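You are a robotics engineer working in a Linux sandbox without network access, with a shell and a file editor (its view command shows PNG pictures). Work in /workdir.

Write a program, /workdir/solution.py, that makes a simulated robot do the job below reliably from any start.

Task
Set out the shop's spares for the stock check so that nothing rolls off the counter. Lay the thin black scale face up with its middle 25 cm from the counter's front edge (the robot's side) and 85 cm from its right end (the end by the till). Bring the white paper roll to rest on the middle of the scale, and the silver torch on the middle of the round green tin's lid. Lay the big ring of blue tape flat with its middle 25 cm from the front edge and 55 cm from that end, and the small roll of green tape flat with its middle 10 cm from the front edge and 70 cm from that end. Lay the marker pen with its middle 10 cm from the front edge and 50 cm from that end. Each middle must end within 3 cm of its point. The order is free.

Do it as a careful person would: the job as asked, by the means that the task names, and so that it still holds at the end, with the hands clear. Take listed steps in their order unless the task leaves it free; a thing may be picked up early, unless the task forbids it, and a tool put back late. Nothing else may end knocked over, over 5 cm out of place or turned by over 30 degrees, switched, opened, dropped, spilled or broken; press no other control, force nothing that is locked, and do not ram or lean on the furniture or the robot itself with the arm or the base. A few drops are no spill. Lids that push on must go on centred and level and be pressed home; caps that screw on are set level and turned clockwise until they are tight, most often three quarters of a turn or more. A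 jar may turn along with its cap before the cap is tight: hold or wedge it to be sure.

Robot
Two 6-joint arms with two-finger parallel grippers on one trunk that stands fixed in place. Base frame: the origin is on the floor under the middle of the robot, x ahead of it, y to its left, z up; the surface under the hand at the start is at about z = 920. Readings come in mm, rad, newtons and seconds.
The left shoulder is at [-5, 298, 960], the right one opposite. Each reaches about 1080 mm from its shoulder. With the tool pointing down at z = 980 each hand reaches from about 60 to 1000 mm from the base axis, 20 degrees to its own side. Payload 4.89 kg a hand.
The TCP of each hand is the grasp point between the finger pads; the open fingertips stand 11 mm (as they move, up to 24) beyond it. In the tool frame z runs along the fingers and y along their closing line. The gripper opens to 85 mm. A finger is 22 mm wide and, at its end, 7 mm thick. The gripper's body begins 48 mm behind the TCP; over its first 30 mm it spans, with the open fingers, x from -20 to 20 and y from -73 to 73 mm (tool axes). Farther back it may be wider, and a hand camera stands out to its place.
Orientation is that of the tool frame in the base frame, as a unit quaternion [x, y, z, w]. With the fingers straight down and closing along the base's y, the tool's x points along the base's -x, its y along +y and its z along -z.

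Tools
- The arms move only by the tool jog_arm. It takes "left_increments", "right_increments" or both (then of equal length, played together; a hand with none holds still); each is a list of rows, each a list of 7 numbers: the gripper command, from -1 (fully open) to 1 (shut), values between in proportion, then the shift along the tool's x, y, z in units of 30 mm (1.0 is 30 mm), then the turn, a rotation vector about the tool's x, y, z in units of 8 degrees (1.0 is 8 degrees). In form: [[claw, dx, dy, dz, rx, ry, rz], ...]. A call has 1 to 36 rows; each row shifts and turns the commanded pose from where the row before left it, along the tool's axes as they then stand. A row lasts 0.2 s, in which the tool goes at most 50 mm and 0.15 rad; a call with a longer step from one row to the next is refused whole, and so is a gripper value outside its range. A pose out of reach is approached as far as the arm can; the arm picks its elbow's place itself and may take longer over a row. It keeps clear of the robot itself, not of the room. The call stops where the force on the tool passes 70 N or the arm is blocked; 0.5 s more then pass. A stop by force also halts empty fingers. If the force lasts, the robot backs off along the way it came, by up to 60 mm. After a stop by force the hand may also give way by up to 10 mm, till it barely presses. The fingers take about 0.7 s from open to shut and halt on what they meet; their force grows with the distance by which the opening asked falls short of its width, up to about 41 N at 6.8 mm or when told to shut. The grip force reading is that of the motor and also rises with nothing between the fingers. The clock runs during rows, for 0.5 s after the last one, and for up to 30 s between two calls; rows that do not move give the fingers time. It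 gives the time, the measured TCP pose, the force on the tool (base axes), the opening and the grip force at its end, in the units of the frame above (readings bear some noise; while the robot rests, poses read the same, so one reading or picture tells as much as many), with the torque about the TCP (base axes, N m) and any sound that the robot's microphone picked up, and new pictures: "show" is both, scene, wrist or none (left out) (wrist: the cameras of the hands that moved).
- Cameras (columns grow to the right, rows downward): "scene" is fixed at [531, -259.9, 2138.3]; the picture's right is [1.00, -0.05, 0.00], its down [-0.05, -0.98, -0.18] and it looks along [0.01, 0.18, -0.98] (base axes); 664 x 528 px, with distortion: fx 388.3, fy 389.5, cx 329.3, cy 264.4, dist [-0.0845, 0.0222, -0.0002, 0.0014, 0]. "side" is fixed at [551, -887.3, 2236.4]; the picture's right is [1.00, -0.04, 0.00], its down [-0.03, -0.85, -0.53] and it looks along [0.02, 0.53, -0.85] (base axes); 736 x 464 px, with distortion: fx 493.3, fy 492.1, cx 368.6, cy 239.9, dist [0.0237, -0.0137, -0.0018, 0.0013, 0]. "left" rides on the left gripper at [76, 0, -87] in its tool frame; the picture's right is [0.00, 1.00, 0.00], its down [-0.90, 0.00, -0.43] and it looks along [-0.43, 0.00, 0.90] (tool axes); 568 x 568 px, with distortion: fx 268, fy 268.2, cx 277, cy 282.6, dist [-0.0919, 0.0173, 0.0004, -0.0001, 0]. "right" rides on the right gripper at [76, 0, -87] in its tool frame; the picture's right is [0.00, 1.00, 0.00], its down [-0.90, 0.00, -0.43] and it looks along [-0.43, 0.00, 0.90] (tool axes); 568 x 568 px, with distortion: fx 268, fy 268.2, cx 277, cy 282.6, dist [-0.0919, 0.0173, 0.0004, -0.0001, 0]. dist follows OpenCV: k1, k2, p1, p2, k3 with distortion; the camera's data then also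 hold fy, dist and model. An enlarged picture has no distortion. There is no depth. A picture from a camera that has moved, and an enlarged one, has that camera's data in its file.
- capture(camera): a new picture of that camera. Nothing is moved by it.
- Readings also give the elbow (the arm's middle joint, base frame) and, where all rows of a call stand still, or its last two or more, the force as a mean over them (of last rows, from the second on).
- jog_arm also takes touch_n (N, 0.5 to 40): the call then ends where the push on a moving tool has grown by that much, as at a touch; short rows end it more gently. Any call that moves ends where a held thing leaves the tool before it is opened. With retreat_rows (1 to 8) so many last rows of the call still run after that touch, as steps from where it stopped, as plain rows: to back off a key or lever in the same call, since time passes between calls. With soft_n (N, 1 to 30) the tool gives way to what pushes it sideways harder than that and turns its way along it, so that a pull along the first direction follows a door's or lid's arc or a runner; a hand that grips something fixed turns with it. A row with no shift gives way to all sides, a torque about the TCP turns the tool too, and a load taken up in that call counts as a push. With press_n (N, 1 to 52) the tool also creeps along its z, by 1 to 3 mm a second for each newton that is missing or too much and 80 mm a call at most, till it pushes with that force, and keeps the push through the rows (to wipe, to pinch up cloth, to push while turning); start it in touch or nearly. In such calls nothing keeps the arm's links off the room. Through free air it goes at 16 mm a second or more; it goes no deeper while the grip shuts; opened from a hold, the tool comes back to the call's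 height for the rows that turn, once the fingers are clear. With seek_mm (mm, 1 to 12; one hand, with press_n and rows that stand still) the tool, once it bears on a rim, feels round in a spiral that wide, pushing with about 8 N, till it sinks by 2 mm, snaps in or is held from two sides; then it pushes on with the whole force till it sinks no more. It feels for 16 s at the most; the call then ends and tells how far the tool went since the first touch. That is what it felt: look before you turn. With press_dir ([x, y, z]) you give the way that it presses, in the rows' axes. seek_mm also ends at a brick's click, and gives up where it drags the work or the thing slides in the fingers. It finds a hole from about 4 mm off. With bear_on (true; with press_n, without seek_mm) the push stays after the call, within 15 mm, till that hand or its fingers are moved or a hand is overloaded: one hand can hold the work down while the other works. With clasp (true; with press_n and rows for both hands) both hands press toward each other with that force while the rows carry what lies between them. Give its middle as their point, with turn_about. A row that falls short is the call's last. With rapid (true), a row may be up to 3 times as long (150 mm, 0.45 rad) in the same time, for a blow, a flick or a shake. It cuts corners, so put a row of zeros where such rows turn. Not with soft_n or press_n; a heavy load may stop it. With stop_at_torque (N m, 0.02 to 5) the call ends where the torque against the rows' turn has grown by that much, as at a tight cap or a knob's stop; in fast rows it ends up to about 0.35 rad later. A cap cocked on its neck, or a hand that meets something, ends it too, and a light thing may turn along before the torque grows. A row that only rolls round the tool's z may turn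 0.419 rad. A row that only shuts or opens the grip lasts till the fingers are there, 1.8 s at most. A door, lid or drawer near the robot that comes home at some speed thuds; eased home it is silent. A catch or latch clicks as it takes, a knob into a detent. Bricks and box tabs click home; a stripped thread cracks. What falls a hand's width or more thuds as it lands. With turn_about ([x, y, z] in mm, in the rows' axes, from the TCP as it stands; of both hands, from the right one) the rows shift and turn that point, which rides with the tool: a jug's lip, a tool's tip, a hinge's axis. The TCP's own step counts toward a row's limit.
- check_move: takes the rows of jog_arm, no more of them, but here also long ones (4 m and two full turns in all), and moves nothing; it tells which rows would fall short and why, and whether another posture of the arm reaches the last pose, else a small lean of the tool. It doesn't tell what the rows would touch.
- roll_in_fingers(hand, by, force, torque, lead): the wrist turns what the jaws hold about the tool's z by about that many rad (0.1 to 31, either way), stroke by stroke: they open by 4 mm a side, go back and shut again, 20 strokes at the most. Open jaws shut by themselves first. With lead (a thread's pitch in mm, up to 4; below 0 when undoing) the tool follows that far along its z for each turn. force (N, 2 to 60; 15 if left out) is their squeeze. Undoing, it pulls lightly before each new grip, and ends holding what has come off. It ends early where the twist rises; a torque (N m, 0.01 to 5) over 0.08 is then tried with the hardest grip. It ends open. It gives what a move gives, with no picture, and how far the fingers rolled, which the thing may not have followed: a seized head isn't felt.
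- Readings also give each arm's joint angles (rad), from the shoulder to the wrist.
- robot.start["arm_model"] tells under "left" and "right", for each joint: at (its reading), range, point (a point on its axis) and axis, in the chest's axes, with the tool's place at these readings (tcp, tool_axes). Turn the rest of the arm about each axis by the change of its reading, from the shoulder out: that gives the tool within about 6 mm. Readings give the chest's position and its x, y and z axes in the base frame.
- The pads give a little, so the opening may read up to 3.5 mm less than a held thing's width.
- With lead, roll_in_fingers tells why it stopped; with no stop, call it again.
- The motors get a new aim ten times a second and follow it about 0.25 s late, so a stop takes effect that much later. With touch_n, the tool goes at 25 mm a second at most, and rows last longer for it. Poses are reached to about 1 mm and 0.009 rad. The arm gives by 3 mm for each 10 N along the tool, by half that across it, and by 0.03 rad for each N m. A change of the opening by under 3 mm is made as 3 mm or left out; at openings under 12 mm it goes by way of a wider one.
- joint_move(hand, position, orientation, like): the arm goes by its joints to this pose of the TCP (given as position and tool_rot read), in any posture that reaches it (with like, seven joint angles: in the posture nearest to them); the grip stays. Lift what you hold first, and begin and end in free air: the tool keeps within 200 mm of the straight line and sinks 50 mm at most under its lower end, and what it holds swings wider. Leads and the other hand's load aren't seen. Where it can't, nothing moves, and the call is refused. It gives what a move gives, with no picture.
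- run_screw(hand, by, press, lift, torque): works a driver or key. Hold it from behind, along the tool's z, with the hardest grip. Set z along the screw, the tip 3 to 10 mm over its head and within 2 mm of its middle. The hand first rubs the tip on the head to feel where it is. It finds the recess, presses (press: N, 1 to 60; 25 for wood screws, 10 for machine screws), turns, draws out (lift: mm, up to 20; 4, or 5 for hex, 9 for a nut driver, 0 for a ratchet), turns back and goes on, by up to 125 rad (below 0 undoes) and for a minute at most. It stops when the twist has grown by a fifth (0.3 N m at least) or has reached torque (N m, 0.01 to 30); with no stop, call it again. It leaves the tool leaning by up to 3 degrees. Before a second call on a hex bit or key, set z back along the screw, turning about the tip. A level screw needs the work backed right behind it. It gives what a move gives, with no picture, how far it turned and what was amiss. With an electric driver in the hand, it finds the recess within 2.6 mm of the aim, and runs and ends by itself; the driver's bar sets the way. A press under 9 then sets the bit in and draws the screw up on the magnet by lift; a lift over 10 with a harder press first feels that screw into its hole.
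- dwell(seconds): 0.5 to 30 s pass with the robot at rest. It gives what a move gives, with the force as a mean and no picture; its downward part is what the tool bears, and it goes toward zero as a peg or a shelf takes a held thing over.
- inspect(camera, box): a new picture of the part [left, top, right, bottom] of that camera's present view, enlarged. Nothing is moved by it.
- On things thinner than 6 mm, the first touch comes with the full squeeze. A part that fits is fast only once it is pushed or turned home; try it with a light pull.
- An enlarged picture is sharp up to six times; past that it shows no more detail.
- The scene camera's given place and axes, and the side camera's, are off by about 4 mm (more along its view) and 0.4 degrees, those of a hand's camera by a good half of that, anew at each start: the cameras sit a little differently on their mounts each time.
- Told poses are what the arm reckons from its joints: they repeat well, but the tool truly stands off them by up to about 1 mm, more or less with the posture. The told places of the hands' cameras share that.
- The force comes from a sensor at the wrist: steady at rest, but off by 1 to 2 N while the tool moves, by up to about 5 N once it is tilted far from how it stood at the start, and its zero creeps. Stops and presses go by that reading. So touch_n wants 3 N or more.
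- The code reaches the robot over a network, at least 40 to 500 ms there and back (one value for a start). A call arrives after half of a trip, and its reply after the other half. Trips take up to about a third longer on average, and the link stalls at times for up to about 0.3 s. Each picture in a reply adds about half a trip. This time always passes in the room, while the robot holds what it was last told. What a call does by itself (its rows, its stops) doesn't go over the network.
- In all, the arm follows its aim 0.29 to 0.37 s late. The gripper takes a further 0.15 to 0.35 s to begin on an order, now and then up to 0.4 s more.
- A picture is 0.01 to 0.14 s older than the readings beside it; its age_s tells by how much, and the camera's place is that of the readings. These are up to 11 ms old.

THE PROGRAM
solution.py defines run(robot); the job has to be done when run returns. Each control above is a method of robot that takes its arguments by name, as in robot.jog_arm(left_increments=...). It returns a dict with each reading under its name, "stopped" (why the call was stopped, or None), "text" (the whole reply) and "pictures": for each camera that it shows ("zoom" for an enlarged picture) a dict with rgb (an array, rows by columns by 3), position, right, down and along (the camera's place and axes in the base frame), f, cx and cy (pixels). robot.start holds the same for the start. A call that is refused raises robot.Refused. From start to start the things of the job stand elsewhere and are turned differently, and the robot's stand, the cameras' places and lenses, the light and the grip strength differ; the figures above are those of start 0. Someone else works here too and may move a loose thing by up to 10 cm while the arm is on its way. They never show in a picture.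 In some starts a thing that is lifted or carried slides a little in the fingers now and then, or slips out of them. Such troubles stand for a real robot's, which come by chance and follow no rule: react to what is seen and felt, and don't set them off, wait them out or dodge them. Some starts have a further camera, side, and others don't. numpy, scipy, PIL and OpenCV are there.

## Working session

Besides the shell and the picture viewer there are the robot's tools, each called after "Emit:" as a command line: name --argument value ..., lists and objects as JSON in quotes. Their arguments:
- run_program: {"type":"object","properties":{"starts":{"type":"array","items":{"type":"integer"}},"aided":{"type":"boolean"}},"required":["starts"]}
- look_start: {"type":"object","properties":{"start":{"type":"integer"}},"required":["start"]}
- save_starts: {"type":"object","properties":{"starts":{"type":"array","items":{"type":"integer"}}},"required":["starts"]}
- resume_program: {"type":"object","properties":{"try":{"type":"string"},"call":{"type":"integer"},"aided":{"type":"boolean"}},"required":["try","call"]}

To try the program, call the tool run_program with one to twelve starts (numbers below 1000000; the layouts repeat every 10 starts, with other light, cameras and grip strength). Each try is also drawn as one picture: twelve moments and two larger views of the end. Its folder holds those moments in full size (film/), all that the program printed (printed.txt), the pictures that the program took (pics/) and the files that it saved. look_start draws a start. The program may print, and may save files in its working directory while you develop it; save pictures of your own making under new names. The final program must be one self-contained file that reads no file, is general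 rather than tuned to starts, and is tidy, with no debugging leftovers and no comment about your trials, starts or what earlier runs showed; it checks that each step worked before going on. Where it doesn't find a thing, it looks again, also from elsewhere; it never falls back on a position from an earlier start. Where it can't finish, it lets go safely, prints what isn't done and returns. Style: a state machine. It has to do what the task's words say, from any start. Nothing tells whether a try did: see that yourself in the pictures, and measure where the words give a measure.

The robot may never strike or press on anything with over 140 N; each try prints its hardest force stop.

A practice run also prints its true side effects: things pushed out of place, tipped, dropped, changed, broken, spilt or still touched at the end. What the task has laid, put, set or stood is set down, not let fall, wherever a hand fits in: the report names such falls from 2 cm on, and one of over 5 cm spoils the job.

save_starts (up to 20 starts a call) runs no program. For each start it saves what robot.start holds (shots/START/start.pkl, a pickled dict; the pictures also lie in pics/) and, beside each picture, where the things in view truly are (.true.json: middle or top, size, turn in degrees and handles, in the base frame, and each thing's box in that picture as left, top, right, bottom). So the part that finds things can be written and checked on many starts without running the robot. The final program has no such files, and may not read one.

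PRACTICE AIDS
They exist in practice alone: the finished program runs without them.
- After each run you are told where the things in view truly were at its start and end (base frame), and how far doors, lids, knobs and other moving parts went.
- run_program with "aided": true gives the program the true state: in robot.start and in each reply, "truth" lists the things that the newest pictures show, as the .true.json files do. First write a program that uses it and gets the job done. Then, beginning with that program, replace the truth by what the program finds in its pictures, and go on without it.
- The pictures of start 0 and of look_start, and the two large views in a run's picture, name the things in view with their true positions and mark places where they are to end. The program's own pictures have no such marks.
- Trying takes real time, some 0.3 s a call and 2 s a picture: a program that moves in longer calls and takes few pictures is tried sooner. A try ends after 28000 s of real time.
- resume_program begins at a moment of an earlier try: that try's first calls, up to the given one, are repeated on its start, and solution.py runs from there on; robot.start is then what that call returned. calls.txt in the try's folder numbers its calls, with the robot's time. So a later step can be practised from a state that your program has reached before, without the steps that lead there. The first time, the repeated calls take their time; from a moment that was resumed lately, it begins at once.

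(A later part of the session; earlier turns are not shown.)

```bash
cd /workdir; ls; cat build.sh; wc -l src/*; cat src/p1_geometry.py src/p2_arm.py
```

```text
__pycache__
build.sh
col.py
devwrap.py
ds.py
dump.py
lib0.py
lk.py
main.py
mont.py
my
pics
runs
shots
solution.py
src
src_v0
start0
summ.py
t1.py
t10.py
t11.py
t2.py
t3.py
t4.py
t5.py
t6.py
t7.py
t8.py
t9.py
vis1.py
#!/bin/sh
cd /workdir; cat src/p[1-9]*.py > main.py
if [ "$1" = dev ]; then cat main.py devwrap.py > solution.py; else cp main.py solution.py; fi
python -c "import solution"
  158 src/p1_geometry.py
  109 src/p2_arm.py
  131 src/p3_things.py
  210 src/p4_view.py
  107 src/p5_counter.py
  230 src/p6_plans.py
   61 src/p7_body.py
  263 src/p8_job.py
 1269 total
"""Set out the shop's spares on the counter for the stock check.

A state machine repeats one cycle until every thing lies on its point: survey the counter,
choose the next step, carry it out, survey again. The scale is too wide for the gripper, so it
is slid into place with two spread fingers; the other things are picked up and set down by touch.
Lengths are in mm and angles in rad, in the robot's base frame.
"""
import math
from collections import Counter as Tally
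from enum import Enum, auto
from itertools import product
from typing import NamedTuple

import cv2
import numpy as np
from scipy import ndimage
from scipy.spatial.transform import Rotation

TOP = 920.0                     # height of the counter top
WORK_AREA = (600.0, 1520.0)     # the part of it that is searched: depth, and length from the right end
UP = np.array([0.0, 0.0, 1.0])


# ---------------------------------------------------------------- geometry

def wrap(angle):
    return (angle + math.pi) % (2 * math.pi) - math.pi


def heading(angle):
    """Level unit vectors for one angle or an array of them."""
    return np.stack([np.cos(angle), np.sin(angle), np.zeros_like(angle)], -1)


def unit(vectors):
    return vectors / np.linalg.norm(vectors, axis=-1, keepdims=True)


def turn(rotation_vector):
    return Rotation.from_rotvec(rotation_vector).as_matrix()


def ramp(values, low, high):
    return np.clip((values - low) / (high - low), 0.0, 1.0)


def distance(a, b):
    """Distance as seen from above."""
    return math.hypot(a[0] - b[0], a[1] - b[1])


def grid(*axes):
    return np.stack(np.meshgrid(*axes, indexing="ij"), -1).reshape(-1, len(axes)).astype(float)


def into_frame(points, spot):
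    """The x and y of points in the frame of a spot (x, y, yaw)."""
    c, s = math.cos(spot[2]), math.sin(spot[2])
    return (np.asarray(points)[..., :2] - spot[:2]) @ np.array([[c, -s], [s, c]])


def out_of_frame(points, spot):
    c, s = math.cos(spot[2]), math.sin(spot[2])
    return np.asarray(points) @ np.array([[c, s], [-s, c]]) + spot[:2]


def at_height(points, z):
    points = np.asarray(points, float)
    return np.concatenate([points[..., :2], np.broadcast_to(z, points.shape[:-1])[..., None]], -1)


class Pose(NamedTuple):
    """A place of the TCP and the tool's axes (columns)."""
    at: np.ndarray
    axes: np.ndarray

    def shifted(self, by):
        return Pose(self.at + by, self.axes)

    def backed(self, by):
        return self.shifted(-by * self.axes[:, 2])


def tool_axes(yaw, pitch=0.0, roll=0.0):
    """Fingers down and closing across the heading yaw; pitch leans them toward that heading,
    roll leans them along their closing line."""
    return Rotation.from_euler("ZXY", [yaw, roll, -pitch]).as_matrix() * [-1.0, 1.0, -1.0]


class Boxes(NamedTuple):
    """Oriented boxes: middles (n, 3), axes (n, 3, 3) and half sizes (n, 3)."""
    middles: np.ndarray
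    axes: np.ndarray
    halves: np.ndarray

    @staticmethod
    def join(*groups):
        return Boxes(*(np.concatenate(part) for part in zip(*groups)))

    @staticmethod
    def between(ends, radii):
        """One square beam for each pair of end points."""
        ends, radii = np.array(ends), np.array(radii, float)
        span = ends[:, 1] - ends[:, 0]
        along = unit(span)
        across = unit(np.cross(along, np.eye(3)[np.abs(along).argmin(1)]))
        halves = np.c_[np.linalg.norm(span, axis=1) / 2 + radii, radii, radii]
        return Boxes(ends.mean(1), np.stack([along, across, np.cross(along, across)], -1), halves)

    def pick(self, index):
        return Boxes(*(part[index] for part in self))

    def carried(self, pose):
        """These boxes, given in the tool frame, in the base frame."""
        return Boxes(pose.at + self.middles @ pose.axes.T, pose.axes @ self.axes, self.halves)

    def bottoms(self):
        return self.middles[:, 2] - (np.abs(self.axes[:, 2]) * self.halves).sum(1)

    def corners(self):
        signs = grid([-1, 1], [-1, 1], [-1, 1])
        return self.middles[:, None] + (signs * self.halves[:, None]) @ self.axes.transpose(0, 2, 1)

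    def gap(self, pillars, most):
        """The distance, up to most, to the nearest pillar; a pillar is given by its top."""
        corners = self.corners()
        for middle, axes, half, low, high in zip(*self, corners.min(1), corners.max(1)):
            near = pillars[(pillars > low - most).all(1) & (pillars[:, :2] < high[:2] + most).all(1)]
            for z in np.linspace(low[2], high[2], 4) if len(near) else ():
                local = (at_height(near, np.minimum(near[:, 2], z)) - middle) @ axes
                most = min(most, np.linalg.norm(np.maximum(np.abs(local) - half, 0.0), axis=1).min())
        return most

    def _passages(self, starts, rays):
        """How far along each ray it leaves a box for the last time; 0 if it meets none."""
        last = 0.0
        for middle, axes, half in zip(*self):
            local, inverse = (starts - middle) @ axes, 1.0 / (rays @ axes + 1e-9)
            a, b = (-half - local) * inverse, (half - local) * inverse
            enter, leave = np.minimum(a, b).max(-1), np.maximum(a, b).min(-1)
            last = np.maximum(last, np.where(enter < leave, leave, 0.0))
        return last

    def hide(self, eye, rays):
        return self._passages(eye, rays) > 0

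    def rise(self, pillars, margin):
        """How far the boxes have to go up to clear the pillars by that margin."""
        swollen = self._replace(halves=self.halves + margin)
        corners = swollen.corners().reshape(-1, 3)
        near = (pillars > corners.min(0)).all(1) & (pillars[:, :2] < corners.max(0)[:2]).all(1)
        return swollen._passages(pillars[near], -UP).max(initial=0.0)

    def pillars(self):
        shares = grid(*[np.linspace(-1, 1, 5)] * 3)
        return (self.middles[:, None] + (shares * self.halves[:, None]) @ self.axes.transpose(0, 2, 1)).reshape(-1, 3)


# ---------------------------------------------------------------- the arms

OPEN = 85.0
FINGER_HALF_WIDTH = 11.0
FINGERS, CAMERA = slice(0, 2), 6        # their places among the boxes of a hand or an arm


def fingertip(opening):
    """How far the fingertips stand beyond the TCP: they swing on links of 57 mm."""
    return math.sqrt(57.0 ** 2 - max(opening / 2 - 6.0, 0.0) ** 2) - 33.0


def hand_boxes(opening):
    """The hand in the tool frame: fingers, finger links, palm, body and camera."""
    tip, half = fingertip(opening), opening / 2
    bounds = [[(-11, side * half, tip - 38), (11, side * (half + 8), tip)] for side in (-1, 1)]
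    bounds += [[(-14, side * (half - 2), -48), (14, side * (half + 27), tip - 38)] for side in (-1, 1)]
    bounds += [[(-20, -73, -78), (20, 73, -48)],
               [(-42, -60, -150), (42, 60, -78)],
               [(42, -25, -135), (100, 25, -72)]]
    a, b = np.array(bounds, float).transpose(1, 0, 2)
    return Boxes((a + b) / 2, np.tile(np.eye(3), (len(a), 1, 1)), np.abs(b - a) / 2)


class Arm:
    """The geometry of one arm, how it stands, and the opening that it was last told."""
    MOST_STRETCH = 0.978        # of the straightened arm's length
    MOST_TWIST = 2.85           # of the last joint

    def __init__(self, name, start):
        model, self.name = start["arm_model"][name], name
        points, axes = np.array(model["point"]), np.array(model["axis"])
        hinge = axes[1]
        self.base = points[0] + start["chest position"]
        self.upper = np.linalg.norm(np.cross(points[3] - points[1], hinge))
        self.fore = np.linalg.norm(np.cross(points[4] - points[3], hinge))
        self.wrist = abs((points[6] - points[4]) @ axes[5])
        self.offset = (points[6] - points[0]) @ hinge
        self.hand = (np.array(model["tcp"]) - points[5]) @ np.array(model["tool_axes"])[:, 2]
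        self.opening = OPEN
        self.read(start)

    def read(self, reply):
        self.pose = Pose(np.array(reply[self.name + "_position"], float),
                         Rotation.from_quat(reply[self.name + "_tool_rot"]).as_matrix())
        self.width = reply[self.name + "_width"]

    def bearing(self, pose):
        """The heading of the plane in which the arm bends."""
        x, y, _ = pose.backed(self.hand).at - self.base
        return math.atan2(y, x) - math.asin(np.clip(self.offset / math.hypot(x, y), -1, 1))

    def _wrist(self, pose):
        """The direction of the arm's hinges and the place of its first wrist joint."""
        hinge = heading(self.bearing(pose) + math.pi / 2)
        link = unit(np.cross(pose.axes[:, 2], hinge))
        return hinge, pose.backed(self.hand).at - self.wrist * link - self.offset * hinge

    def stretch(self, pose):
        return np.linalg.norm(self._wrist(pose)[1] - self.base) / (self.upper + self.fore)

    def twist(self, pose):
        hinge = heading(self.bearing(pose) + math.pi / 2)
        return math.atan2(hinge @ pose.axes[:, 0], hinge @ pose.axes[:, 1])

    def reaches(self, pose):
        return 0.35 < self.stretch(pose) < self.MOST_STRETCH and abs(self.twist(pose)) < self.MOST_TWIST

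    def within_reach(self, pose):
        """The pose, with the fingers leaned outward as far as it takes to reach it."""
        hinge = np.cross(unit(at_height(pose.at - self.base, 0.0)), UP)
        for lean in np.arange(0.0, 0.8, 0.04):
            leaned = Pose(pose.at, turn(lean * hinge) @ pose.axes)
            if self.stretch(leaned) < self.MOST_STRETCH:
                return leaned
        return pose

    def boxes(self, pose, opening):
        """The hand, the wrist, the forearm and the upper arm."""
        hinge, wrist = self._wrist(pose)
        reach = min(np.linalg.norm(wrist - self.base), self.upper + self.fore)
        toward = unit(wrist - self.base)
        run = (self.upper ** 2 - self.fore ** 2 + reach ** 2) / (2 * reach)
        rise = math.sqrt(max(self.upper ** 2 - run ** 2, 0.0))
        elbow = self.base + run * toward + rise * np.cross(toward, hinge)
        centre, aside = pose.backed(self.hand).at, self.offset * hinge
        links = [(pose.backed(150).at, pose.backed(self.hand + 15).at), (centre, wrist + aside),
                 (wrist + aside, wrist), (wrist, elbow), (elbow + aside, self.base + aside)]
        return Boxes.join(hand_boxes(opening).carried(pose), Boxes.between(links, [45, 45, 48, 52, 65]))

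    def between(self, start, end, shares):
        """Poses on the straight way; the hand turns the way that its last joint allows."""
        ends = []
        for pose in (start, end):
            lean = np.cross(-UP, pose.axes[:, 2])
            lean *= math.acos(np.clip(-pose.axes[2, 2], -1, 1)) / max(np.linalg.norm(lean), 1e-9)
            closing, bearing = turn(-lean) @ pose.axes[:, 1], self.bearing(pose)
            ends.append(np.r_[pose.at, lean, bearing + wrap(math.atan2(-closing[0], closing[1]) - bearing)])
        mixes = [ends[0] + share * (ends[1] - ends[0]) for share in shares]
        return [Pose(mix[:3], turn(mix[3:6]) @ tool_axes(mix[6])) for mix in mixes]

    def steps(self, start, end, shift, swing):
        """Poses from start (left out) to end, at most that shift and that swing apart."""
        coarse = self.between(start, end, np.linspace(0, 1, 5))
        angle = sum(Rotation.from_matrix(a.axes.T @ b.axes).magnitude() for a, b in zip(coarse, coarse[1:]))
        count = max(1, math.ceil(max(np.linalg.norm(end.at - start.at) / shift, angle / swing)))
        return self.between(start, end, np.arange(1, count + 1) / count)
```

```bash
cd /workdir; cat src/p3_things.py src/p4_view.py
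```

```text
# ---------------------------------------------------------------- the things
# A thing lies at a spot (x, y, yaw). Its model tells where its outline falls in a picture, which
# colour sets that outline off, and which colours lie on marks inside it.

class Slab:
    """An upright thing whose plan is a rectangle with round corners: also a disc or a ring."""
    distinct = 1.0

    def __init__(self, name, size, corner, colour, marks):
        self.name, self.size, self.corner = name, np.array(size, float), corner
        self.colour, self.marks = colour, marks
        self.height = size[2]
        self.straight = self.size[:2] / 2 - corner
        self.radius = np.linalg.norm(self.straight) + corner
        self.yaws = np.arange(0, math.pi, math.pi / 24) if self.straight.any() else np.zeros(1)
        angles = np.arange(0.5, 32) * math.pi / 16
        if self.straight.any():
            along = np.linspace(-1, 1, 9)
            sides = [np.c_[along, np.full(9, side)] for side in (-1, 1)]
            points = np.concatenate(sides + [side[:, ::-1] for side in sides]) * self.straight
            angles = np.repeat([-math.pi / 2, math.pi / 2, math.pi, 0.0], 9)
        else:
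            points = np.zeros((len(angles), 2))
        self.rim, self.rim_angles = points + corner * heading(angles)[:, :2], angles

    def outline(self, spots, base, eye, gap):
        """Points that a camera at eye sees gap outside the outline, for each spot."""
        normals = heading(spots[:, 2:] + self.rim_angles)
        points = lay_out(self.rim, spots, base) + gap * normals
        points[..., 2] += np.where(((eye - points) * normals).sum(-1) > 0, 2.0, self.height)
        return points

    def mark_points(self, marks, spots, base, eye):
        return lay_out(marks, spots, base + self.height)

    def margin(self, points, spot):
        """How far points lie outside its plan (below zero: inside)."""
        beyond = np.abs(into_frame(points, spot)) - self.straight
        return np.linalg.norm(np.maximum(beyond, 0), axis=-1) + np.minimum(beyond.max(-1), 0) - self.corner


class Bar:
    """A round thing that lies on its side; profile lists (place along its axis, radius), and
    distinct is the share of its outline that stands out from what it lies on."""

    def __init__(self, name, profile, colour, marks, two_ended=False, distinct=1.0):
        self.name, self.colour, self.marks, self.distinct = name, colour, marks, distinct
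        self.places, self.radii = np.array(profile, float).T
        self.height = 2 * self.radii.max()
        self.size = np.array([np.ptp(self.places), self.height, self.height])
        self.radius = np.linalg.norm(self.size[:2]) / 2
        self.yaws = np.arange(0, math.pi * (1 if two_ended else 2), math.pi / 18)

    def _frames(self, spots, base, eye):
        """Its middles, the directions of its axis, toward the eye and across, and the eye's offsets."""
        middles, axis = at_height(spots, base + self.height / 2)[:, None], heading(spots[:, 2:])
        along = ((eye - middles) * axis).sum(-1, keepdims=True)
        square = eye - middles - along * axis
        toward = unit(square)
        return middles, axis, toward, np.cross(axis, toward), along, np.linalg.norm(square, axis=-1, keepdims=True)

    def outline(self, spots, base, eye, gap):
        """Points that a camera at eye sees gap outside the outline, for each spot."""
        middles, axis, toward, across, eye_along, eye_off = self._frames(spots, base, eye)
        places = (self.places[-1] - 4) * np.sin(np.linspace(-1.3, 1.3, 11))[:, None] / math.sin(1.3)
        radii = np.interp(places, self.places, self.radii)
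        sine = np.minimum(radii / eye_off, 1.0)
        parts = [middles + places * axis + (radii + gap) * (sine * toward + side * np.sqrt(1 - sine ** 2) * across)
                 for side in (-1, 1)]
        angles = np.linspace(-0.65, 0.65, 5)[:, None]
        for place, radius in ((self.places[0], self.radii[0]), (self.places[-1], self.radii[-1])):
            spokes = np.where(eye_along / place > 1, -1, 1) * np.cos(angles) * toward + np.sin(angles) * across
            rim = middles + place * axis + radius * spokes
            normals = unit(np.cross(np.cross(axis, spokes), rim - eye))
            outward = np.sign((normals * (rim - middles)).sum(-1, keepdims=True))
            parts.append(rim + gap * outward * normals)
        return np.concatenate(parts, 1)

    def mark_points(self, marks, spots, base, eye):
        middles, axis, _, across, *_ = self._frames(spots, base, eye)
        return middles + marks[:, :1] * axis + marks[:, 1:] * across

    def margin(self, points, spot):
        """How far points lie outside its plan (below zero: inside)."""
        along, across = np.moveaxis(into_frame(points, spot), -1, 0)
        beyond = np.stack([np.abs(along) - self.size[0] / 2,
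                           np.abs(across) - np.interp(along, self.places, self.radii)], -1)
        return np.linalg.norm(np.maximum(beyond, 0), axis=-1) + np.minimum(beyond.max(-1), 0)


def lay_out(points, spots, z):
    """Points of a thing's plan in the base frame, for each of its spots, at its height z."""
    yaw = spots[:, 2:]
    return (at_height(spots, z)[:, None] + points[:, :1] * heading(yaw)
            + points[:, 1:] * heading(yaw + math.pi / 2))


def footprint(thing, spot):
    """Points that cover the thing's plan."""
    points = grid(*(np.linspace(-size / 2, size / 2, math.ceil(size / 7) + 1) for size in thing.size[:2]))
    return out_of_frame(points[thing.margin(points, np.zeros(3)) < 1.0], spot)


def circle(radius, count=16):
    return radius * heading(np.arange(count) * 2 * math.pi / count)[:, :2]


SCALE = Slab("scale", (220, 170, 18), 20, "plain", [("plain", grid(range(-90, 91, 45), range(-60, 61, 40)))])
TIN = Slab("tin", (190, 190, 78), 95, "other", [("green", circle(85)), ("plain", circle(55))])
BLUE_TAPE = Slab("blue tape", (112, 112, 25), 56, "blue",
                 [("blue", circle(47)), ("not blue", circle(22, 8))])
GREEN_TAPE = Slab("green tape", (62, 62, 19), 31, "green",
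                  [("green", circle(25)), ("not green", circle(8, 8))])
ROLL = Bar("paper roll", [(-41, 34), (41, 34)], "white",
           [("white", grid([-26, 0, 26], [-18, 0, 18]))], two_ended=True)
TORCH_PROFILE = [(-81.5, 13), (20, 13.5), (42, 20), (64, 21), (81.5, 20)]
TORCH = Bar("torch", TORCH_PROFILE, "plain", [("plain", grid(range(-70, 71, 20), [-7, 7]))])
# On the tin's white label only the torch's ends stand out, where they cover the green rim.
TORCH_ON_LID = Bar("torch", TORCH_PROFILE, "plain", distinct=0.5,
                   marks=[("plain", grid(end * np.arange(56, 78, 7), [-6, 6])) for end in (-1, 1)])
MARKER = Bar("marker pen", [(-66.5, 9), (66.5, 9)], "plain",
             [("white", grid(range(-48, 13, 12), [0])), ("not white", grid(range(32, 57, 8), [0]))])
THINGS = (TIN, SCALE, BLUE_TAPE, GREEN_TAPE, ROLL, TORCH, MARKER)
STANDS = (TIN, SCALE)           # what other things can lie on

# Goals on the counter: distance from its front edge and from its right end.
POINTS = {SCALE: (250, 850), BLUE_TAPE: (250, 550), GREEN_TAPE: (100, 700), MARKER: (100, 500)}
# Goals on the middle of another thing.
STAND_OF = {ROLL: SCALE, TORCH: TIN}


# ---------------------------------------------------------------- seeing

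class View:
    """One picture, turned into maps of how much each pixel differs from the counter's colour."""
    COARSE = 4                  # pixels to a cell of the masks and of the counter's colour

    def __init__(self, picture, robot_boxes, on_hand, corner):
        self.eye = np.array(picture["position"], float)
        self.axes = np.array([picture["right"], picture["down"], picture["along"]], float).T
        self.focal = np.array([picture["f"], picture.get("fy", picture["f"])])
        self.centre = np.array([picture["cx"], picture["cy"]])
        self.dist = np.array(picture.get("dist", np.zeros(5)), float)
        self.on_hand = on_hand
        self.size = picture["rgb"].shape[1::-1]
        self.cells = (self.size[0] // self.COARSE, self.size[1] // self.COARSE)
        rays = self._rays()
        hidden = robot_boxes.hide(self.eye, rays).reshape(self.cells[::-1])
        free = ~ndimage.binary_dilation(hidden, iterations=2)
        self.maps = self._colours(picture["rgb"], free & self._on_counter(rays, corner))
        self.seen = cv2.resize(free.astype(np.float32), self.size)

    def _rays(self):
        rows, columns = (grid(range(self.cells[1]), range(self.cells[0])).T + 0.5) * self.COARSE - 0.5
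        pixels = (np.c_[columns, rows] - self.centre) / self.focal
        ideal = cv2.undistortPoints(pixels[:, None], np.eye(3), self.dist)[:, 0]
        return np.c_[ideal, np.ones(len(ideal))] @ self.axes.T

    def _on_counter(self, rays, corner):
        landing = self.eye + rays * (TOP - self.eye[2]) / np.minimum(rays[:, 2:], -1e-3)
        local = into_frame(landing, corner)
        return ((local > 0) & (local < WORK_AREA)).all(1).reshape(self.cells[::-1])

    def _colours(self, rgb, region):
        """The counter is bluish; white, grey and black are all warmer, and shadows are not."""
        red, green, blue = cv2.split(np.log(cv2.GaussianBlur(rgb.astype(np.float32), (0, 0), 0.7) + 4))
        tones = cv2.merge([red - blue, green - (red + blue) / 2, (red + green + blue) / 3])
        cells = cv2.resize(tones, self.cells, interpolation=cv2.INTER_AREA)
        sample = cells[region] if region.any() else cells.reshape(-1, 3)
        cool = np.abs(sample[:, 0] - np.percentile(sample[:, 0], 20, method="lower")) < 0.04
        usual = ground = np.median(sample[cool], 0)
        for _ in range(3):
            weight = (region & (np.abs(cells - ground)[..., :2] < 0.055).all(-1)).astype(np.float32)
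            ground = ((cv2.GaussianBlur(cells * weight[..., None], (0, 0), 10) + 0.01 * usual)
                      / (cv2.GaussianBlur(weight, (0, 0), 10)[..., None] + 0.01))
        warmth, greenness, light = cv2.split(tones - cv2.resize(ground, self.size))
        maps = {"green": ramp(greenness, 0.12, 0.32), "blue": ramp(-warmth, 0.12, 0.35)}
        maps["plain"] = ramp(warmth, 0.04, 0.13) * (1 - maps["green"])
        maps["white"] = maps["plain"] * ramp(light, -0.05, 0.35)
        maps["other"] = np.minimum(maps["plain"] + maps["green"] + maps["blue"], 1)
        return {"light": light, **maps, **{"not " + name: 1 - values for name, values in maps.items()}}

    def pixels(self, points):
        local = (points - self.eye) @ self.axes
        depth = np.maximum(local[..., 2], 1e-3)
        x, y = np.clip(local[..., 0] / depth, -1.5, 1.5), np.clip(local[..., 1] / depth, -1.5, 1.5)
        k1, k2, p1, p2, k3 = self.dist
        r2 = x * x + y * y
        gain = 1 + r2 * (k1 + r2 * (k2 + r2 * k3))
        bent = np.stack([x * gain + 2 * p1 * x * y + p2 * (r2 + 2 * x * x),
                         y * gain + 2 * p2 * x * y + p1 * (r2 + 2 * y * y)], -1)
        return (bent * self.focal + self.centre).astype(np.float32)

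    def read(self, colour, points):
        """How much of that colour shows at rows of points, and whether they are in sight."""
        pixels = self.pixels(points)
        return [cv2.remap(image, pixels, None, cv2.INTER_LINEAR) for image in (self.maps[colour], self.seen)]

    def grain(self, spot):
        """The size of a pixel at that spot."""
        return np.linalg.norm(at_height(spot, TOP) - self.eye) / self.focal[0]

    def worth(self, spot):
        """A near view counts for more than a far one, and a steep one for more than a flat one."""
        return unit(self.eye - at_height(spot, TOP))[2] ** 2 / self.grain(spot)

    def match(self, thing, spots, base, gap):
        """For each spot: how well the thing's outline and its marks fit, and the share in sight."""
        inside, inside_seen = self.read(thing.colour, thing.outline(spots, base, self.eye, -gap))
        outside, outside_seen = self.read(thing.colour, thing.outline(spots, base, self.eye, gap))
        seen = inside_seen * outside_seen
        edge = ((inside - outside) * seen).sum(1) / (thing.distinct * seen.sum(1) + 1)
        marks = np.ones(len(spots))
        for colour, points in thing.marks:
            shown, mark_seen = self.read(colour, thing.mark_points(points, spots, base, self.eye))
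            marks = np.minimum(marks, ((shown * mark_seen).sum(1) + 0.25) / (mark_seen.sum(1) + 0.5))
        return edge, marks, seen.mean(1)

    def fit(self, thing, spot, base):
        """The spot near by at which the thing fits best, its score, and the share in sight."""
        turns = [0] if len(thing.yaws) == 1 else range(-2, 3)
        spots = spot + grid(range(-2, 3), range(-2, 3), turns) * [5.0, 5.0, 5.0 / thing.radius]
        edge, marks, _ = self.match(thing, spots, base, 5.0)
        spot, slack = spots[np.argmax(edge + 0.3 * marks)], 2.2 + 0.4 * self.grain(spot)
        nudges = np.diag([1.0, 1.0, (len(thing.yaws) > 1) / thing.radius])
        for tolerance in (8.0, 5.0, slack, slack):
            offsets, clear, slopes = self._edges(thing, spot, base, nudges)
            weights = clear / (1 + (offsets / tolerance) ** 4)
            normal = (slopes.T * weights) @ slopes + np.diag([0.3, 0.3, 0.3, 5.0])
            change = np.linalg.solve(normal, (slopes.T * weights) @ offsets)
            spot = spot + change[:3] @ nudges
        misfit = offsets - slopes @ np.r_[change[:3], np.clip(change[3], -2.5, 2.5)]
        _, marks, seen = self.match(thing, spot[None], base, 7.0)
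        outline = np.mean(clear / (1 + (misfit / slack) ** 4)) / (thing.distinct * seen[0] + 0.02)
        return spot, float(min(outline, 1.0) * marks[0]), float(seen[0])

    def _edges(self, thing, spot, base, nudges):
        """Along the model's outline: how far outside it the picture's edge lies, how clear that
        edge is, and how far each nudge of the spot, or a swelling by blur, moves the outline out."""
        gaps = np.linspace(-7.0, 7.0, 15)
        outline, outer = (thing.outline(spot[None], base, self.eye, gap)[0] for gap in (0.0, 1.0))
        shown, seen = self.read(thing.colour, outline + gaps[:, None, None] * (outer - outline))
        inside, outside = shown[:3].mean(0), shown[-2:].mean(0)
        filled = np.clip((shown - outside) / np.maximum(inside - outside, 0.1), 0, 1)
        pixels = self.pixels(outline)
        moved = self.pixels(thing.outline(spot + nudges, base, self.eye, 0.0)) - pixels
        outward = self.pixels(outer) - pixels
        slopes = (moved * outward).sum(-1) / ((outward ** 2).sum(-1) + 1e-9)
        clear = ramp(inside - outside, 0.15, 0.6) * seen.min(0)
        return filled.sum(0) - len(gaps) / 2, clear, np.c_[slopes.T, np.ones(len(outline))]

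    def guesses(self, thing, places, base):
        """The few spots, out of these places at any yaw, at which the thing may lie."""
        colour, points = thing.marks[0]
        if len(thing.yaws) == 1:
            points = thing.mark_points(points[::2], at_height(places, 0.0), base, self.eye)
        else:
            points = at_height(places, base + thing.height / 2)[:, None]
        shown, seen = self.read(colour, points)
        spots = at_height(places, 0.0)[(shown * seen).mean(1) > 0.5]
        if not len(spots):
            return []
        tries = [spots + [0, 0, yaw] for yaw in thing.yaws]
        scores = [np.prod(self.match(thing, turned, base, 6.0), 0) for turned in tries]
        spots, scores, found = np.concatenate(tries), np.concatenate(scores), []
        while len(found) < 3 and scores.max() > 0.2:
            found.append(spots[scores.argmax()])
            scores[np.linalg.norm(spots[:, :2] - found[-1][:2], axis=1) < 35] = 0
        return found

    def carve(self, cells, sightings):
        """Which cells of space this view shows to be empty, and which filled by something unknown."""
        self.maps["top"] = np.zeros_like(self.seen)
        for thing, sighting in sightings.items():
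            outline = self.pixels(thing.outline(sighting.spot[None], sighting.base, self.eye, 14.0))
            cv2.fillConvexPoly(self.maps["top"], cv2.convexHull(outline[0].astype(np.int32)),
                               sighting.base + thing.height)
        top, seen = self.read("top", cells)
        filled = (self.read("other", cells)[0] > 0.3) | (np.abs(self.read("light", cells)[0]) > 0.55)
        return (seen > 0.9) & np.where(top > 0, cells[..., 2] > top, ~filled), (seen > 0.9) & (top == 0) & filled


class Sighting(NamedTuple):
    """Where a thing lies, or is to lie."""
    spot: np.ndarray
    stand: Slab = None          # the thing that it lies on, unless that is the counter
    score: float = 1.0
    close: bool = False         # seen from close by with a hand's camera

    @property
    def base(self):
        return TOP + (self.stand.height if self.stand else 0.0)

    def lay(self, pose):
        """A pose that is given in the thing's frame, in the base frame."""
        axes = turn(self.spot[2] * UP)
        return Pose(at_height(self.spot, self.base) + axes @ pose.at, axes @ pose.axes)


def confirm(model, views, guess, least_share):
    """Fit the model in every view that shows enough of that place, and pool what they say.
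    The hands' cameras are truer than the fixed ones, so they alone tell the spot if they can."""
    spot, base = guess.spot, guess.base
    fits = [(view, *view.fit(model, spot, base)) for view in views
            if view.match(model, spot[None], base, 3.0)[2][0] > least_share]
    if not fits:
        return None
    weights = [seen ** 2 * view.worth(spot) + 1e-9 for view, _, _, seen in fits]
    score = float(np.average([fit[2] for fit in fits], weights=weights))
    fits = [fit for fit in fits if fit[0].on_hand and fit[2] > 0.6 * score] or fits
    weights = [(quality * seen ** 2 * view.worth(spot)) ** 2 + 1e-9 for view, _, quality, seen in fits]
    close = any(view.grain(spot) < 1.4 for view, *_ in fits)
    return Sighting(np.average([fit[1] for fit in fits], 0, weights), guess.stand, score, close)


def find_corner(views):
    """The counter's front right corner as a spot whose x axis points away from the robot, or None."""
    def contrast(corners, line, across, gap):
        total, count = np.zeros(len(corners)), np.full(len(corners), 10.0)
        for view in views:
            outer, outer_seen = view.read("other", lay_out(line - gap * across, corners, TOP))
            inner, inner_seen = view.read("other", lay_out(line + gap * across, corners, TOP))
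            total += ((outer - inner) * outer_seen * inner_seen).sum(1)
            count += (outer_seen * inner_seen).sum(1)
        return total / count

    def best(corners, edges, gap):
        scores = np.array([contrast(corners, *edge, gap) for edge in edges])
        index = scores.sum(0).argmax()
        return corners[index], scores[:, index].min()

    front = grid([0], range(20, 1300, 10)), np.array([1, 0])
    end = grid(range(20, 450, 5), [0]), np.array([0, 1])
    corner, _ = best(grid(range(200, 800, 6), [-700], np.arange(-0.2, 0.21, 0.01)), [front], 8.0)
    corner, _ = best(corner + heading(corner[2] + math.pi / 2) * np.arange(-400, 400, 4)[:, None], [end], 8.0)
    for step in (3.0, 1.0):
        around = grid(*[range(-4, 5)] * 3) * [step, step, step / 1000]
        corner, _ = best(corner + around, [front, end], step + 1.5)
    return corner if best(corner[None], [front, end], 8.0)[1] > 0.5 else None
```

```bash
cd /workdir; cat src/p5_counter.py src/p6_plans.py
```

```text
# ---------------------------------------------------------------- what is known of the counter

class Counter:
    """The counter's corner, where the things lie on it, and what else stands there."""
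    BELIEVED = 0.55             # the score from which a sighting counts
    EXPECTED = 0.15             # what it may fall short of that where the thing was last seen
    CERTAIN = 0.75              # the score that makes a further search needless
    ON_POINT = 12.0             # a thing that is seen this near to its goal is left there

    def __init__(self, corner):
        self.corner, self.sightings, self.clutter = corner, {}, np.zeros((0, 3))

    def point(self, depth, length):
        return out_of_frame([depth, length], self.corner)

    def goal(self, thing):
        """Where the thing is to lie; None while what it is to lie on isn't found."""
        if thing in POINTS:
            return Sighting(at_height(self.point(*POINTS[thing]), 0.0))
        stand = STAND_OF[thing]
        return Sighting(at_height(self.sightings[stand].spot, 0.0), stand) if stand in self.sightings else None

    def miss(self, thing):
        """How far the thing lies from its goal."""
        sighting, goal = self.sightings.get(thing), self.goal(thing)
        if sighting is None or goal is None or sighting.stand is not goal.stand:
            return math.inf
        return distance(sighting.spot, goal.spot)

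    def placed(self, thing):
        return self.miss(thing) <= self.ON_POINT

    def missing(self):
        return [thing for thing in THINGS if thing not in self.sightings]

    def pillars(self, without=()):
        """All that stands on the counter, as the tops of thin pillars."""
        return np.concatenate([self.clutter] + [self.pillars_of(thing) for thing in self.sightings
                                                if thing not in without])

    def pillars_of(self, thing):
        sighting = self.sightings[thing]
        return at_height(footprint(thing, sighting.spot), sighting.base + thing.height)

    def locate(self, thing, views, within=math.inf, doubt=0.0):
        """Look for the thing where it was, then all round; it is forgotten if it isn't found."""
        old = self.sightings.pop(thing, None)
        found = [self._confirm(thing, views, old, 0.3)] if old else []
        found = [new._replace(score=new.score + self.EXPECTED) for new in found if new]
        if not found or found[0].score < self.CERTAIN + self.EXPECTED:
            found += filter(None, (self._confirm(thing, views, guess, 0.5)
                                   for guess in self._guesses(thing, views, old, within)))
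        best = max(found, key=lambda new: new.score, default=None)
        if best is None or best.score < self.BELIEVED - doubt:
            return False
        agrees = old and old.stand is best.stand and distance(old.spot, best.spot) < 12
        self.sightings[thing] = old if agrees and old.close and not best.close else best
        return True

    def _stands(self, thing):
        return [stand for stand in STANDS if stand in self.sightings and thing not in STANDS]

    @staticmethod
    def _model(thing, stand):
        return TORCH_ON_LID if (thing, stand) == (TORCH, TIN) else thing

    def _guesses(self, thing, views, old, within):
        places = out_of_frame(grid(*(np.arange(0, size, 8) for size in WORK_AREA)), self.corner)
        if old:
            places = places[np.linalg.norm(places - old.spot[:2], axis=1) < within]
        guesses = []
        for stand in (None, *self._stands(thing)):
            there = places[stand.margin(places, self.sightings[stand].spot) < 0] if stand else places
            for view in views if len(there) else ():
                for spot in view.guesses(self._model(thing, stand), there, Sighting(None, stand).base):
                    if not any(guess.stand is stand and distance(guess.spot, spot) < 15
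                               and abs(wrap(guess.spot[2] - spot[2])) < 0.3 for guess in guesses):
                        guesses.append(Sighting(spot, stand))
        return guesses

    def _confirm(self, thing, views, guess, least_share):
        """The fit near that guess, unless it lies inside another thing or beside its stand."""
        if guess.stand and guess.stand not in self.sightings:
            return None
        new = confirm(self._model(thing, guess.stand), views, guess, least_share)
        if new is None:
            return None
        under = [stand for stand in self._stands(thing) if stand.margin(new.spot, self.sightings[stand].spot) < 0]
        return new if new.stand is next(iter(under), None) else None

    def map_clutter(self, views):
        """Carve out of the space over the counter all that some view shows to be empty; what is
        left counts if it rests on a foot that two views show."""
        depths, lengths = np.arange(24, WORK_AREA[0] + 100, 10), np.arange(24, WORK_AREA[1] - 30, 10)
        plan, levels = out_of_frame(grid(depths, lengths), self.corner), TOP + np.arange(8.0, 340.0, 15.0)
        cells = np.array([at_height(plan, level) for level in levels])
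        empty, filled = (np.sum(part, 0) for part in zip(*(view.carve(cells, self.sightings) for view in views)))
        feet = ((empty[0] == 0) & (filled[0] >= 2)).reshape(len(depths), len(lengths))
        feet = ndimage.binary_opening(ndimage.binary_fill_holes(feet), np.ones((2, 2)))
        standing = np.cumsum(empty > 0, 0) <= np.arange(len(levels))[:, None] // 3
        tops = np.where(standing & (empty == 0), levels[:, None], TOP).max(0) + 8
        blobs, count = ndimage.label(feet)
        for blob in (blobs.ravel() == number + 1 for number in range(count)):
            tops[blob] = np.percentile(tops[blob], 65)
        self.clutter = at_height(plan, tops)[feet.ravel()]


# ---------------------------------------------------------------- planning

class Grip(NamedTuple):
    width: float                # of the thing between the shut fingers
    opening: float              # of the fingers on their way down
    height: float               # at which the fingers take the thing
    aside: float = 0.0          # from its middle, along the closing line: a ring is taken by its wall


GRIPS = {ROLL: Grip(63, OPEN, 38), TORCH: Grip(30, 56, 22), MARKER: Grip(17, 42, 9),
         GREEN_TAPE: Grip(60, OPEN, 10), BLUE_TAPE: Grip(20, 50, 12, aside=46)}
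TIP_CLEARANCE = 3.0             # between the fingertips and what the thing lies on
STANDOFF = 14.0                 # between the fingers and the scale as they come down beside it
CARRY_HEIGHT = 16.0             # of a carried thing over what is under it
ABOVE = 70.0                    # from there the hand takes its last look and goes on by touch


class Step(NamedTuple):
    """One thing to be carried, or the scale to be pushed, to a target."""
    thing: object
    arm: Arm
    hold: Pose                  # of the hand, in the thing's frame
    target: Sighting
    way: np.ndarray = None      # of a push, in the scale's frame


def holds(thing):
    """Ways to hold the thing, in its own frame, each with what it costs to prefer it."""
    grip = GRIPS[thing]
    fingers = Boxes.join(*(hand_boxes(opening).pick(FINGERS) for opening in (grip.width, grip.opening)))
    is_bar = isinstance(thing, Bar)
    yaws = (0.0, math.pi) if is_bar else np.arange(16) * math.pi / 8
    shifts = (0, -15, 15) if thing in (TORCH, MARKER) else (0,)
    rolls = (0.0, -0.2, 0.2) if thing is ROLL else (0.0,)
    for yaw, shift, pitch, roll in product(yaws, shifts, (0.0, -0.2, 0.2, -0.4, 0.4), rolls):
        at = grip.aside * heading(yaw + math.pi / 2) + [shift, 0, grip.height]
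        pose = Pose(at, tool_axes(yaw, pitch, roll))
        backing = max(TIP_CLEARANCE - fingers.carried(pose).bottoms().min(), 0.0) / -pose.axes[2, 2]
        if fingertip(grip.width) - backing > 2.0:
            yield pose.backed(backing), 25 * (abs(pitch) + abs(roll)) + 0.4 * abs(shift)


def pushing_holds(way):
    """Ways to set the spread fingers against the side of the scale that faces away from way."""
    hand, yaw = hand_boxes(OPEN), math.atan2(way[1], way[0])
    side = abs(way @ SCALE.size) / 2
    for lean, aside, flip in product((0.0, -0.2, 0.2, -0.4, 0.4, -0.55), (0, -18, 18), (1, -1)):
        pose = Pose(aside * np.cross(UP, way), tool_axes(yaw + (flip < 0) * math.pi, flip * lean))
        pose = pose.shifted((TIP_CLEARANCE + 1.5 - hand.carried(pose).bottoms().min()) * UP)
        tip = pose.at + fingertip(OPEN) * pose.axes[:, 2] - flip * FINGER_HALF_WIDTH * pose.axes[:, 0]
        ahead = tip @ way + max(math.tan(-lean), 0.0) * (SCALE.height - tip[2])
        if hand.carried(pose).bottoms()[CAMERA] > SCALE.height + 15:
            yield pose.shifted(-(side + ahead) * way), 40 * abs(lean) + 0.4 * abs(aside)


class Planner:
    """Chooses the next step from what is known of the counter."""
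    ROOMY, TIGHT = 18.0, 3.0    # gaps that cost nothing, and the least that will do

    def __init__(self, counter, arms):
        self.counter, self.arms = counter, arms
        self.set_aside = Tally()

    def next_step(self, wanted):
        """A step that gets one of the wanted things nearer to its goal, or None."""
        counter = self.counter
        wanted = [thing for thing in wanted if thing in counter.sightings and counter.goal(thing)]
        wanted = [thing for thing in wanted if thing is not ROLL or counter.placed(SCALE)]
        for thing in wanted:
            step = self._for_scale() if thing is SCALE else self.carry(thing, counter.goal(thing))
            if step:
                return step
        wanted = [thing for thing in wanted if thing in GRIPS]
        for thing in sorted(wanted, key=lambda thing: (self.set_aside[thing], -self._goals_covered(thing))):
            step = self.set_aside[thing] < 2 and self._aside(thing, np.zeros((0, 2)))
            if step:
                return step
        return None

    def obstacles(self, arm, without):
        others = [other.boxes(other.pose, OPEN).pillars() for other in self.arms if other is not arm]
        return np.concatenate([self.counter.pillars(without), *others])

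    def _cost(self, arm, poses, opening, pillars):
        """What speaks against the arm's going through these poses; infinite if it can't."""
        if not all(arm.reaches(pose) and arm.reaches(pose.shifted(25 * UP)) for pose in poses):
            return math.inf
        gap = self.ROOMY
        for pose in poses:
            gap = arm.boxes(pose, opening).gap(pillars, gap)
            if gap < self.TIGHT:
                return math.inf
        strain = max(arm.stretch(pose) for pose in poses)
        return 1.5 * (self.ROOMY - gap) + 50 * max(strain - 0.8, 0.0) + 2 * abs(arm.twist(poses[0]))

    # ---- carrying

    def carry(self, thing, target, keep_clear=np.zeros((0, 2))):
        """The best way to pick the thing up and lay it at the target, turned as suits, or None."""
        start, opening = self.counter.sightings[thing], GRIPS[thing].opening
        others = self.counter.pillars((thing, target.stand))[:, :2]
        others = np.concatenate([others[np.linalg.norm(others - target.spot[:2], axis=1) < 200], keep_clear])
        ends = []
        for swing in sorted(np.arange(-11, 13) * math.pi / 12, key=abs):
            end = target._replace(spot=at_height(target.spot, start.spot[2] + swing))
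            room = thing.margin(others, end.spot).min(initial=self.ROOMY)
            if room > 2 * self.TIGHT:
                ends.append((end, 3 * abs(swing) + self.ROOMY - room))
        best, least = None, math.inf
        for arm in self.arms if ends else ():
            at_start, at_end = (self.obstacles(arm, (thing, place.stand)) for place in (start, target))
            for hold, cost in sorted(holds(thing), key=lambda pair: pair[1]):
                if cost < least:
                    cost += self._cost(arm, self._way_in(start.lay(hold)), opening, at_start)
                for end, extra in ends:
                    if cost + extra < least:
                        total = cost + extra + self._cost(arm, self._way_in(end.lay(hold)), opening, at_end)
                        if total < least:
                            best, least = Step(thing, arm, hold, end), total
        return best

    @staticmethod
    def _way_in(pose):
        return [pose, pose.backed(30)]

    def _goal_footprints(self, thing):
        goals = [(other, self.counter.goal(other)) for other in POINTS if other is not thing]
        return [footprint(other, goal.spot) for other, goal in goals]

    def _goals_covered(self, thing):
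        spot = self.counter.sightings[thing].spot
        return sum(thing.margin(points, spot).min() < self.ROOMY for points in self._goal_footprints(thing))

    def _aside(self, thing, keep_clear):
        """A step that lays the thing on a free place, as near to its goal as an arm can."""
        counter = self.counter
        taken = np.concatenate([counter.pillars()[:, :2], keep_clear, *self._goal_footprints(None)])
        places = out_of_frame(grid(range(110, 420, 50), range(150, 1400, 50)), counter.corner)
        places = [place for place in places if np.linalg.norm(taken - place, axis=1).min() > thing.radius + 25]
        goal = counter.goal(thing) or counter.sightings[thing]
        for place in sorted(places, key=lambda place: distance(place, goal.spot))[:30]:
            step = self.carry(thing, Sighting(at_height(place, 0.0)))
            if step:
                self.set_aside[thing] += 1
                return step
        return None

    # ---- pushing

    def _for_scale(self):
        """The next push, or the step that takes a loose thing out of the scale's way."""
        pushes = self._slide((SCALE,))
        if pushes:
            return pushes[0]
        pushes = self._slide((SCALE, *GRIPS))
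        if not pushes:
            return None
        starts = [self.counter.sightings[SCALE]] + [push.target for push in pushes]
        lane = np.concatenate([footprint(SCALE, spot) for push, start in zip(pushes, starts) for spot in np.linspace(
            start.spot - 70 * turn(start.spot[2] * UP) @ push.way, push.target.spot, 5)])
        loose = [thing for thing in GRIPS if thing in self.counter.sightings]
        room = {thing: thing.margin(lane, self.counter.sightings[thing].spot).min() for thing in loose}
        for thing in sorted((thing for thing in loose if room[thing] < 50), key=room.get):
            goal = None if thing is ROLL or self.counter.placed(thing) else self.counter.goal(thing)
            step = goal and self.carry(thing, goal, lane) or self._aside(thing, lane)
            if step:
                return step
        return None

    def _slide(self, without):
        """The best run of pushes along the scale's own axes that brings it to its goal, or None."""
        start = self.counter.sightings[SCALE]
        wanted = into_frame(self.counter.goal(SCALE).spot, start.spot)
        best, least = None, math.inf
        for overshoot, first in product((0, -60, 60, -120, 120), (0, 1)):
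            shifts = [(first, wanted[first] + overshoot), (1 - first, wanted[1 - first]), (first, -overshoot)]
            shifts = [(axis, length) for axis, length in shifts if abs(length) > 6]
            pushes, cost, place = [], 40.0 * len(shifts), start
            for axis, length in shifts:
                if cost < least:
                    push, extra = self._push(place, np.sign(length) * np.eye(3)[axis], abs(length), without)
                    pushes, cost, place = pushes + [push], cost + extra, push and push.target
            if cost < least:
                best, least = pushes, cost
        return best

    def _push(self, start, way, length, without):
        """The best way to push the scale that far, and its cost."""
        ahead = turn(start.spot[2] * UP) @ way
        target = Sighting(start.spot + length * ahead)
        others = self.counter.pillars(without)
        room = min(SCALE.margin(others, spot).min(initial=self.ROOMY)
                   for spot in np.linspace(start.spot + min(length, 25) * ahead, target.spot, 5))
        best, least = None, math.inf
        if room < 2 * self.TIGHT or into_frame(target.spot, self.counter.corner)[0] < 90:
            return best, least
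        for arm in self.arms:
            pillars = self.obstacles(arm, without)
            for hold, cost in sorted(pushing_holds(way), key=lambda pair: pair[1]):
                if cost < least:
                    poses = [start.lay(hold).shifted(run * ahead) for run in np.linspace(-STANDOFF, length, 5)]
                    cost += self._cost(arm, poses, OPEN, pillars)
                    if cost < least:
                        best, least = Step(SCALE, arm, hold, target, way), cost
        return best, least + self.ROOMY - room


def route(arm, end, pillars, load=None):
    """Poses from where the arm stands to end that rise over what is in the way. A load (boxes in
    the tool frame) is kept low and goes round tall things, so that it has little way to fall."""
    start, margin = arm.pose, 14.0 if load else 30.0
    shift, swing = (20.0, 0.1) if load else (40.0, 0.13)
    low = min(start.at[2], end.at[2]) + CARRY_HEIGHT
    first, last = (Pose(at_height(pose.at, low), pose.axes) if load else pose for pose in (start, end))
    line = [first] + arm.steps(first, last, shift, swing)
    sideways = np.cross(UP, last.at - first.at)
    ways = []
    for bow in (0.0, -0.2, 0.2, -0.4, 0.4) if load else (0.0,):
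        poses = [arm.within_reach(pose.shifted(bow * math.sin(share) * sideways))
                 for pose, share in zip(line, np.linspace(0, math.pi, len(line)))]
        rises = [Boxes.join(arm.boxes(pose, arm.width), *([load.carried(pose)] if load else [])).rise(pillars, margin)
                 for pose in poses]
        rises = ndimage.maximum_filter1d(rises, 3)
        outward = min(first.at[0], last.at[0]) - min(pose.at[0] for pose in poses)
        ways.append((rises.mean() + 20 * abs(bow) + outward,
                     [arm.within_reach(pose.shifted(rise * UP)) for pose, rise in zip(poses, rises)]))
    corners = [start, *min(ways, key=lambda way: way[0])[1], end]
    return [pose for a, b in zip(corners, corners[1:]) for pose in arm.steps(a, b, 1.15 * shift, 0.14)]
```

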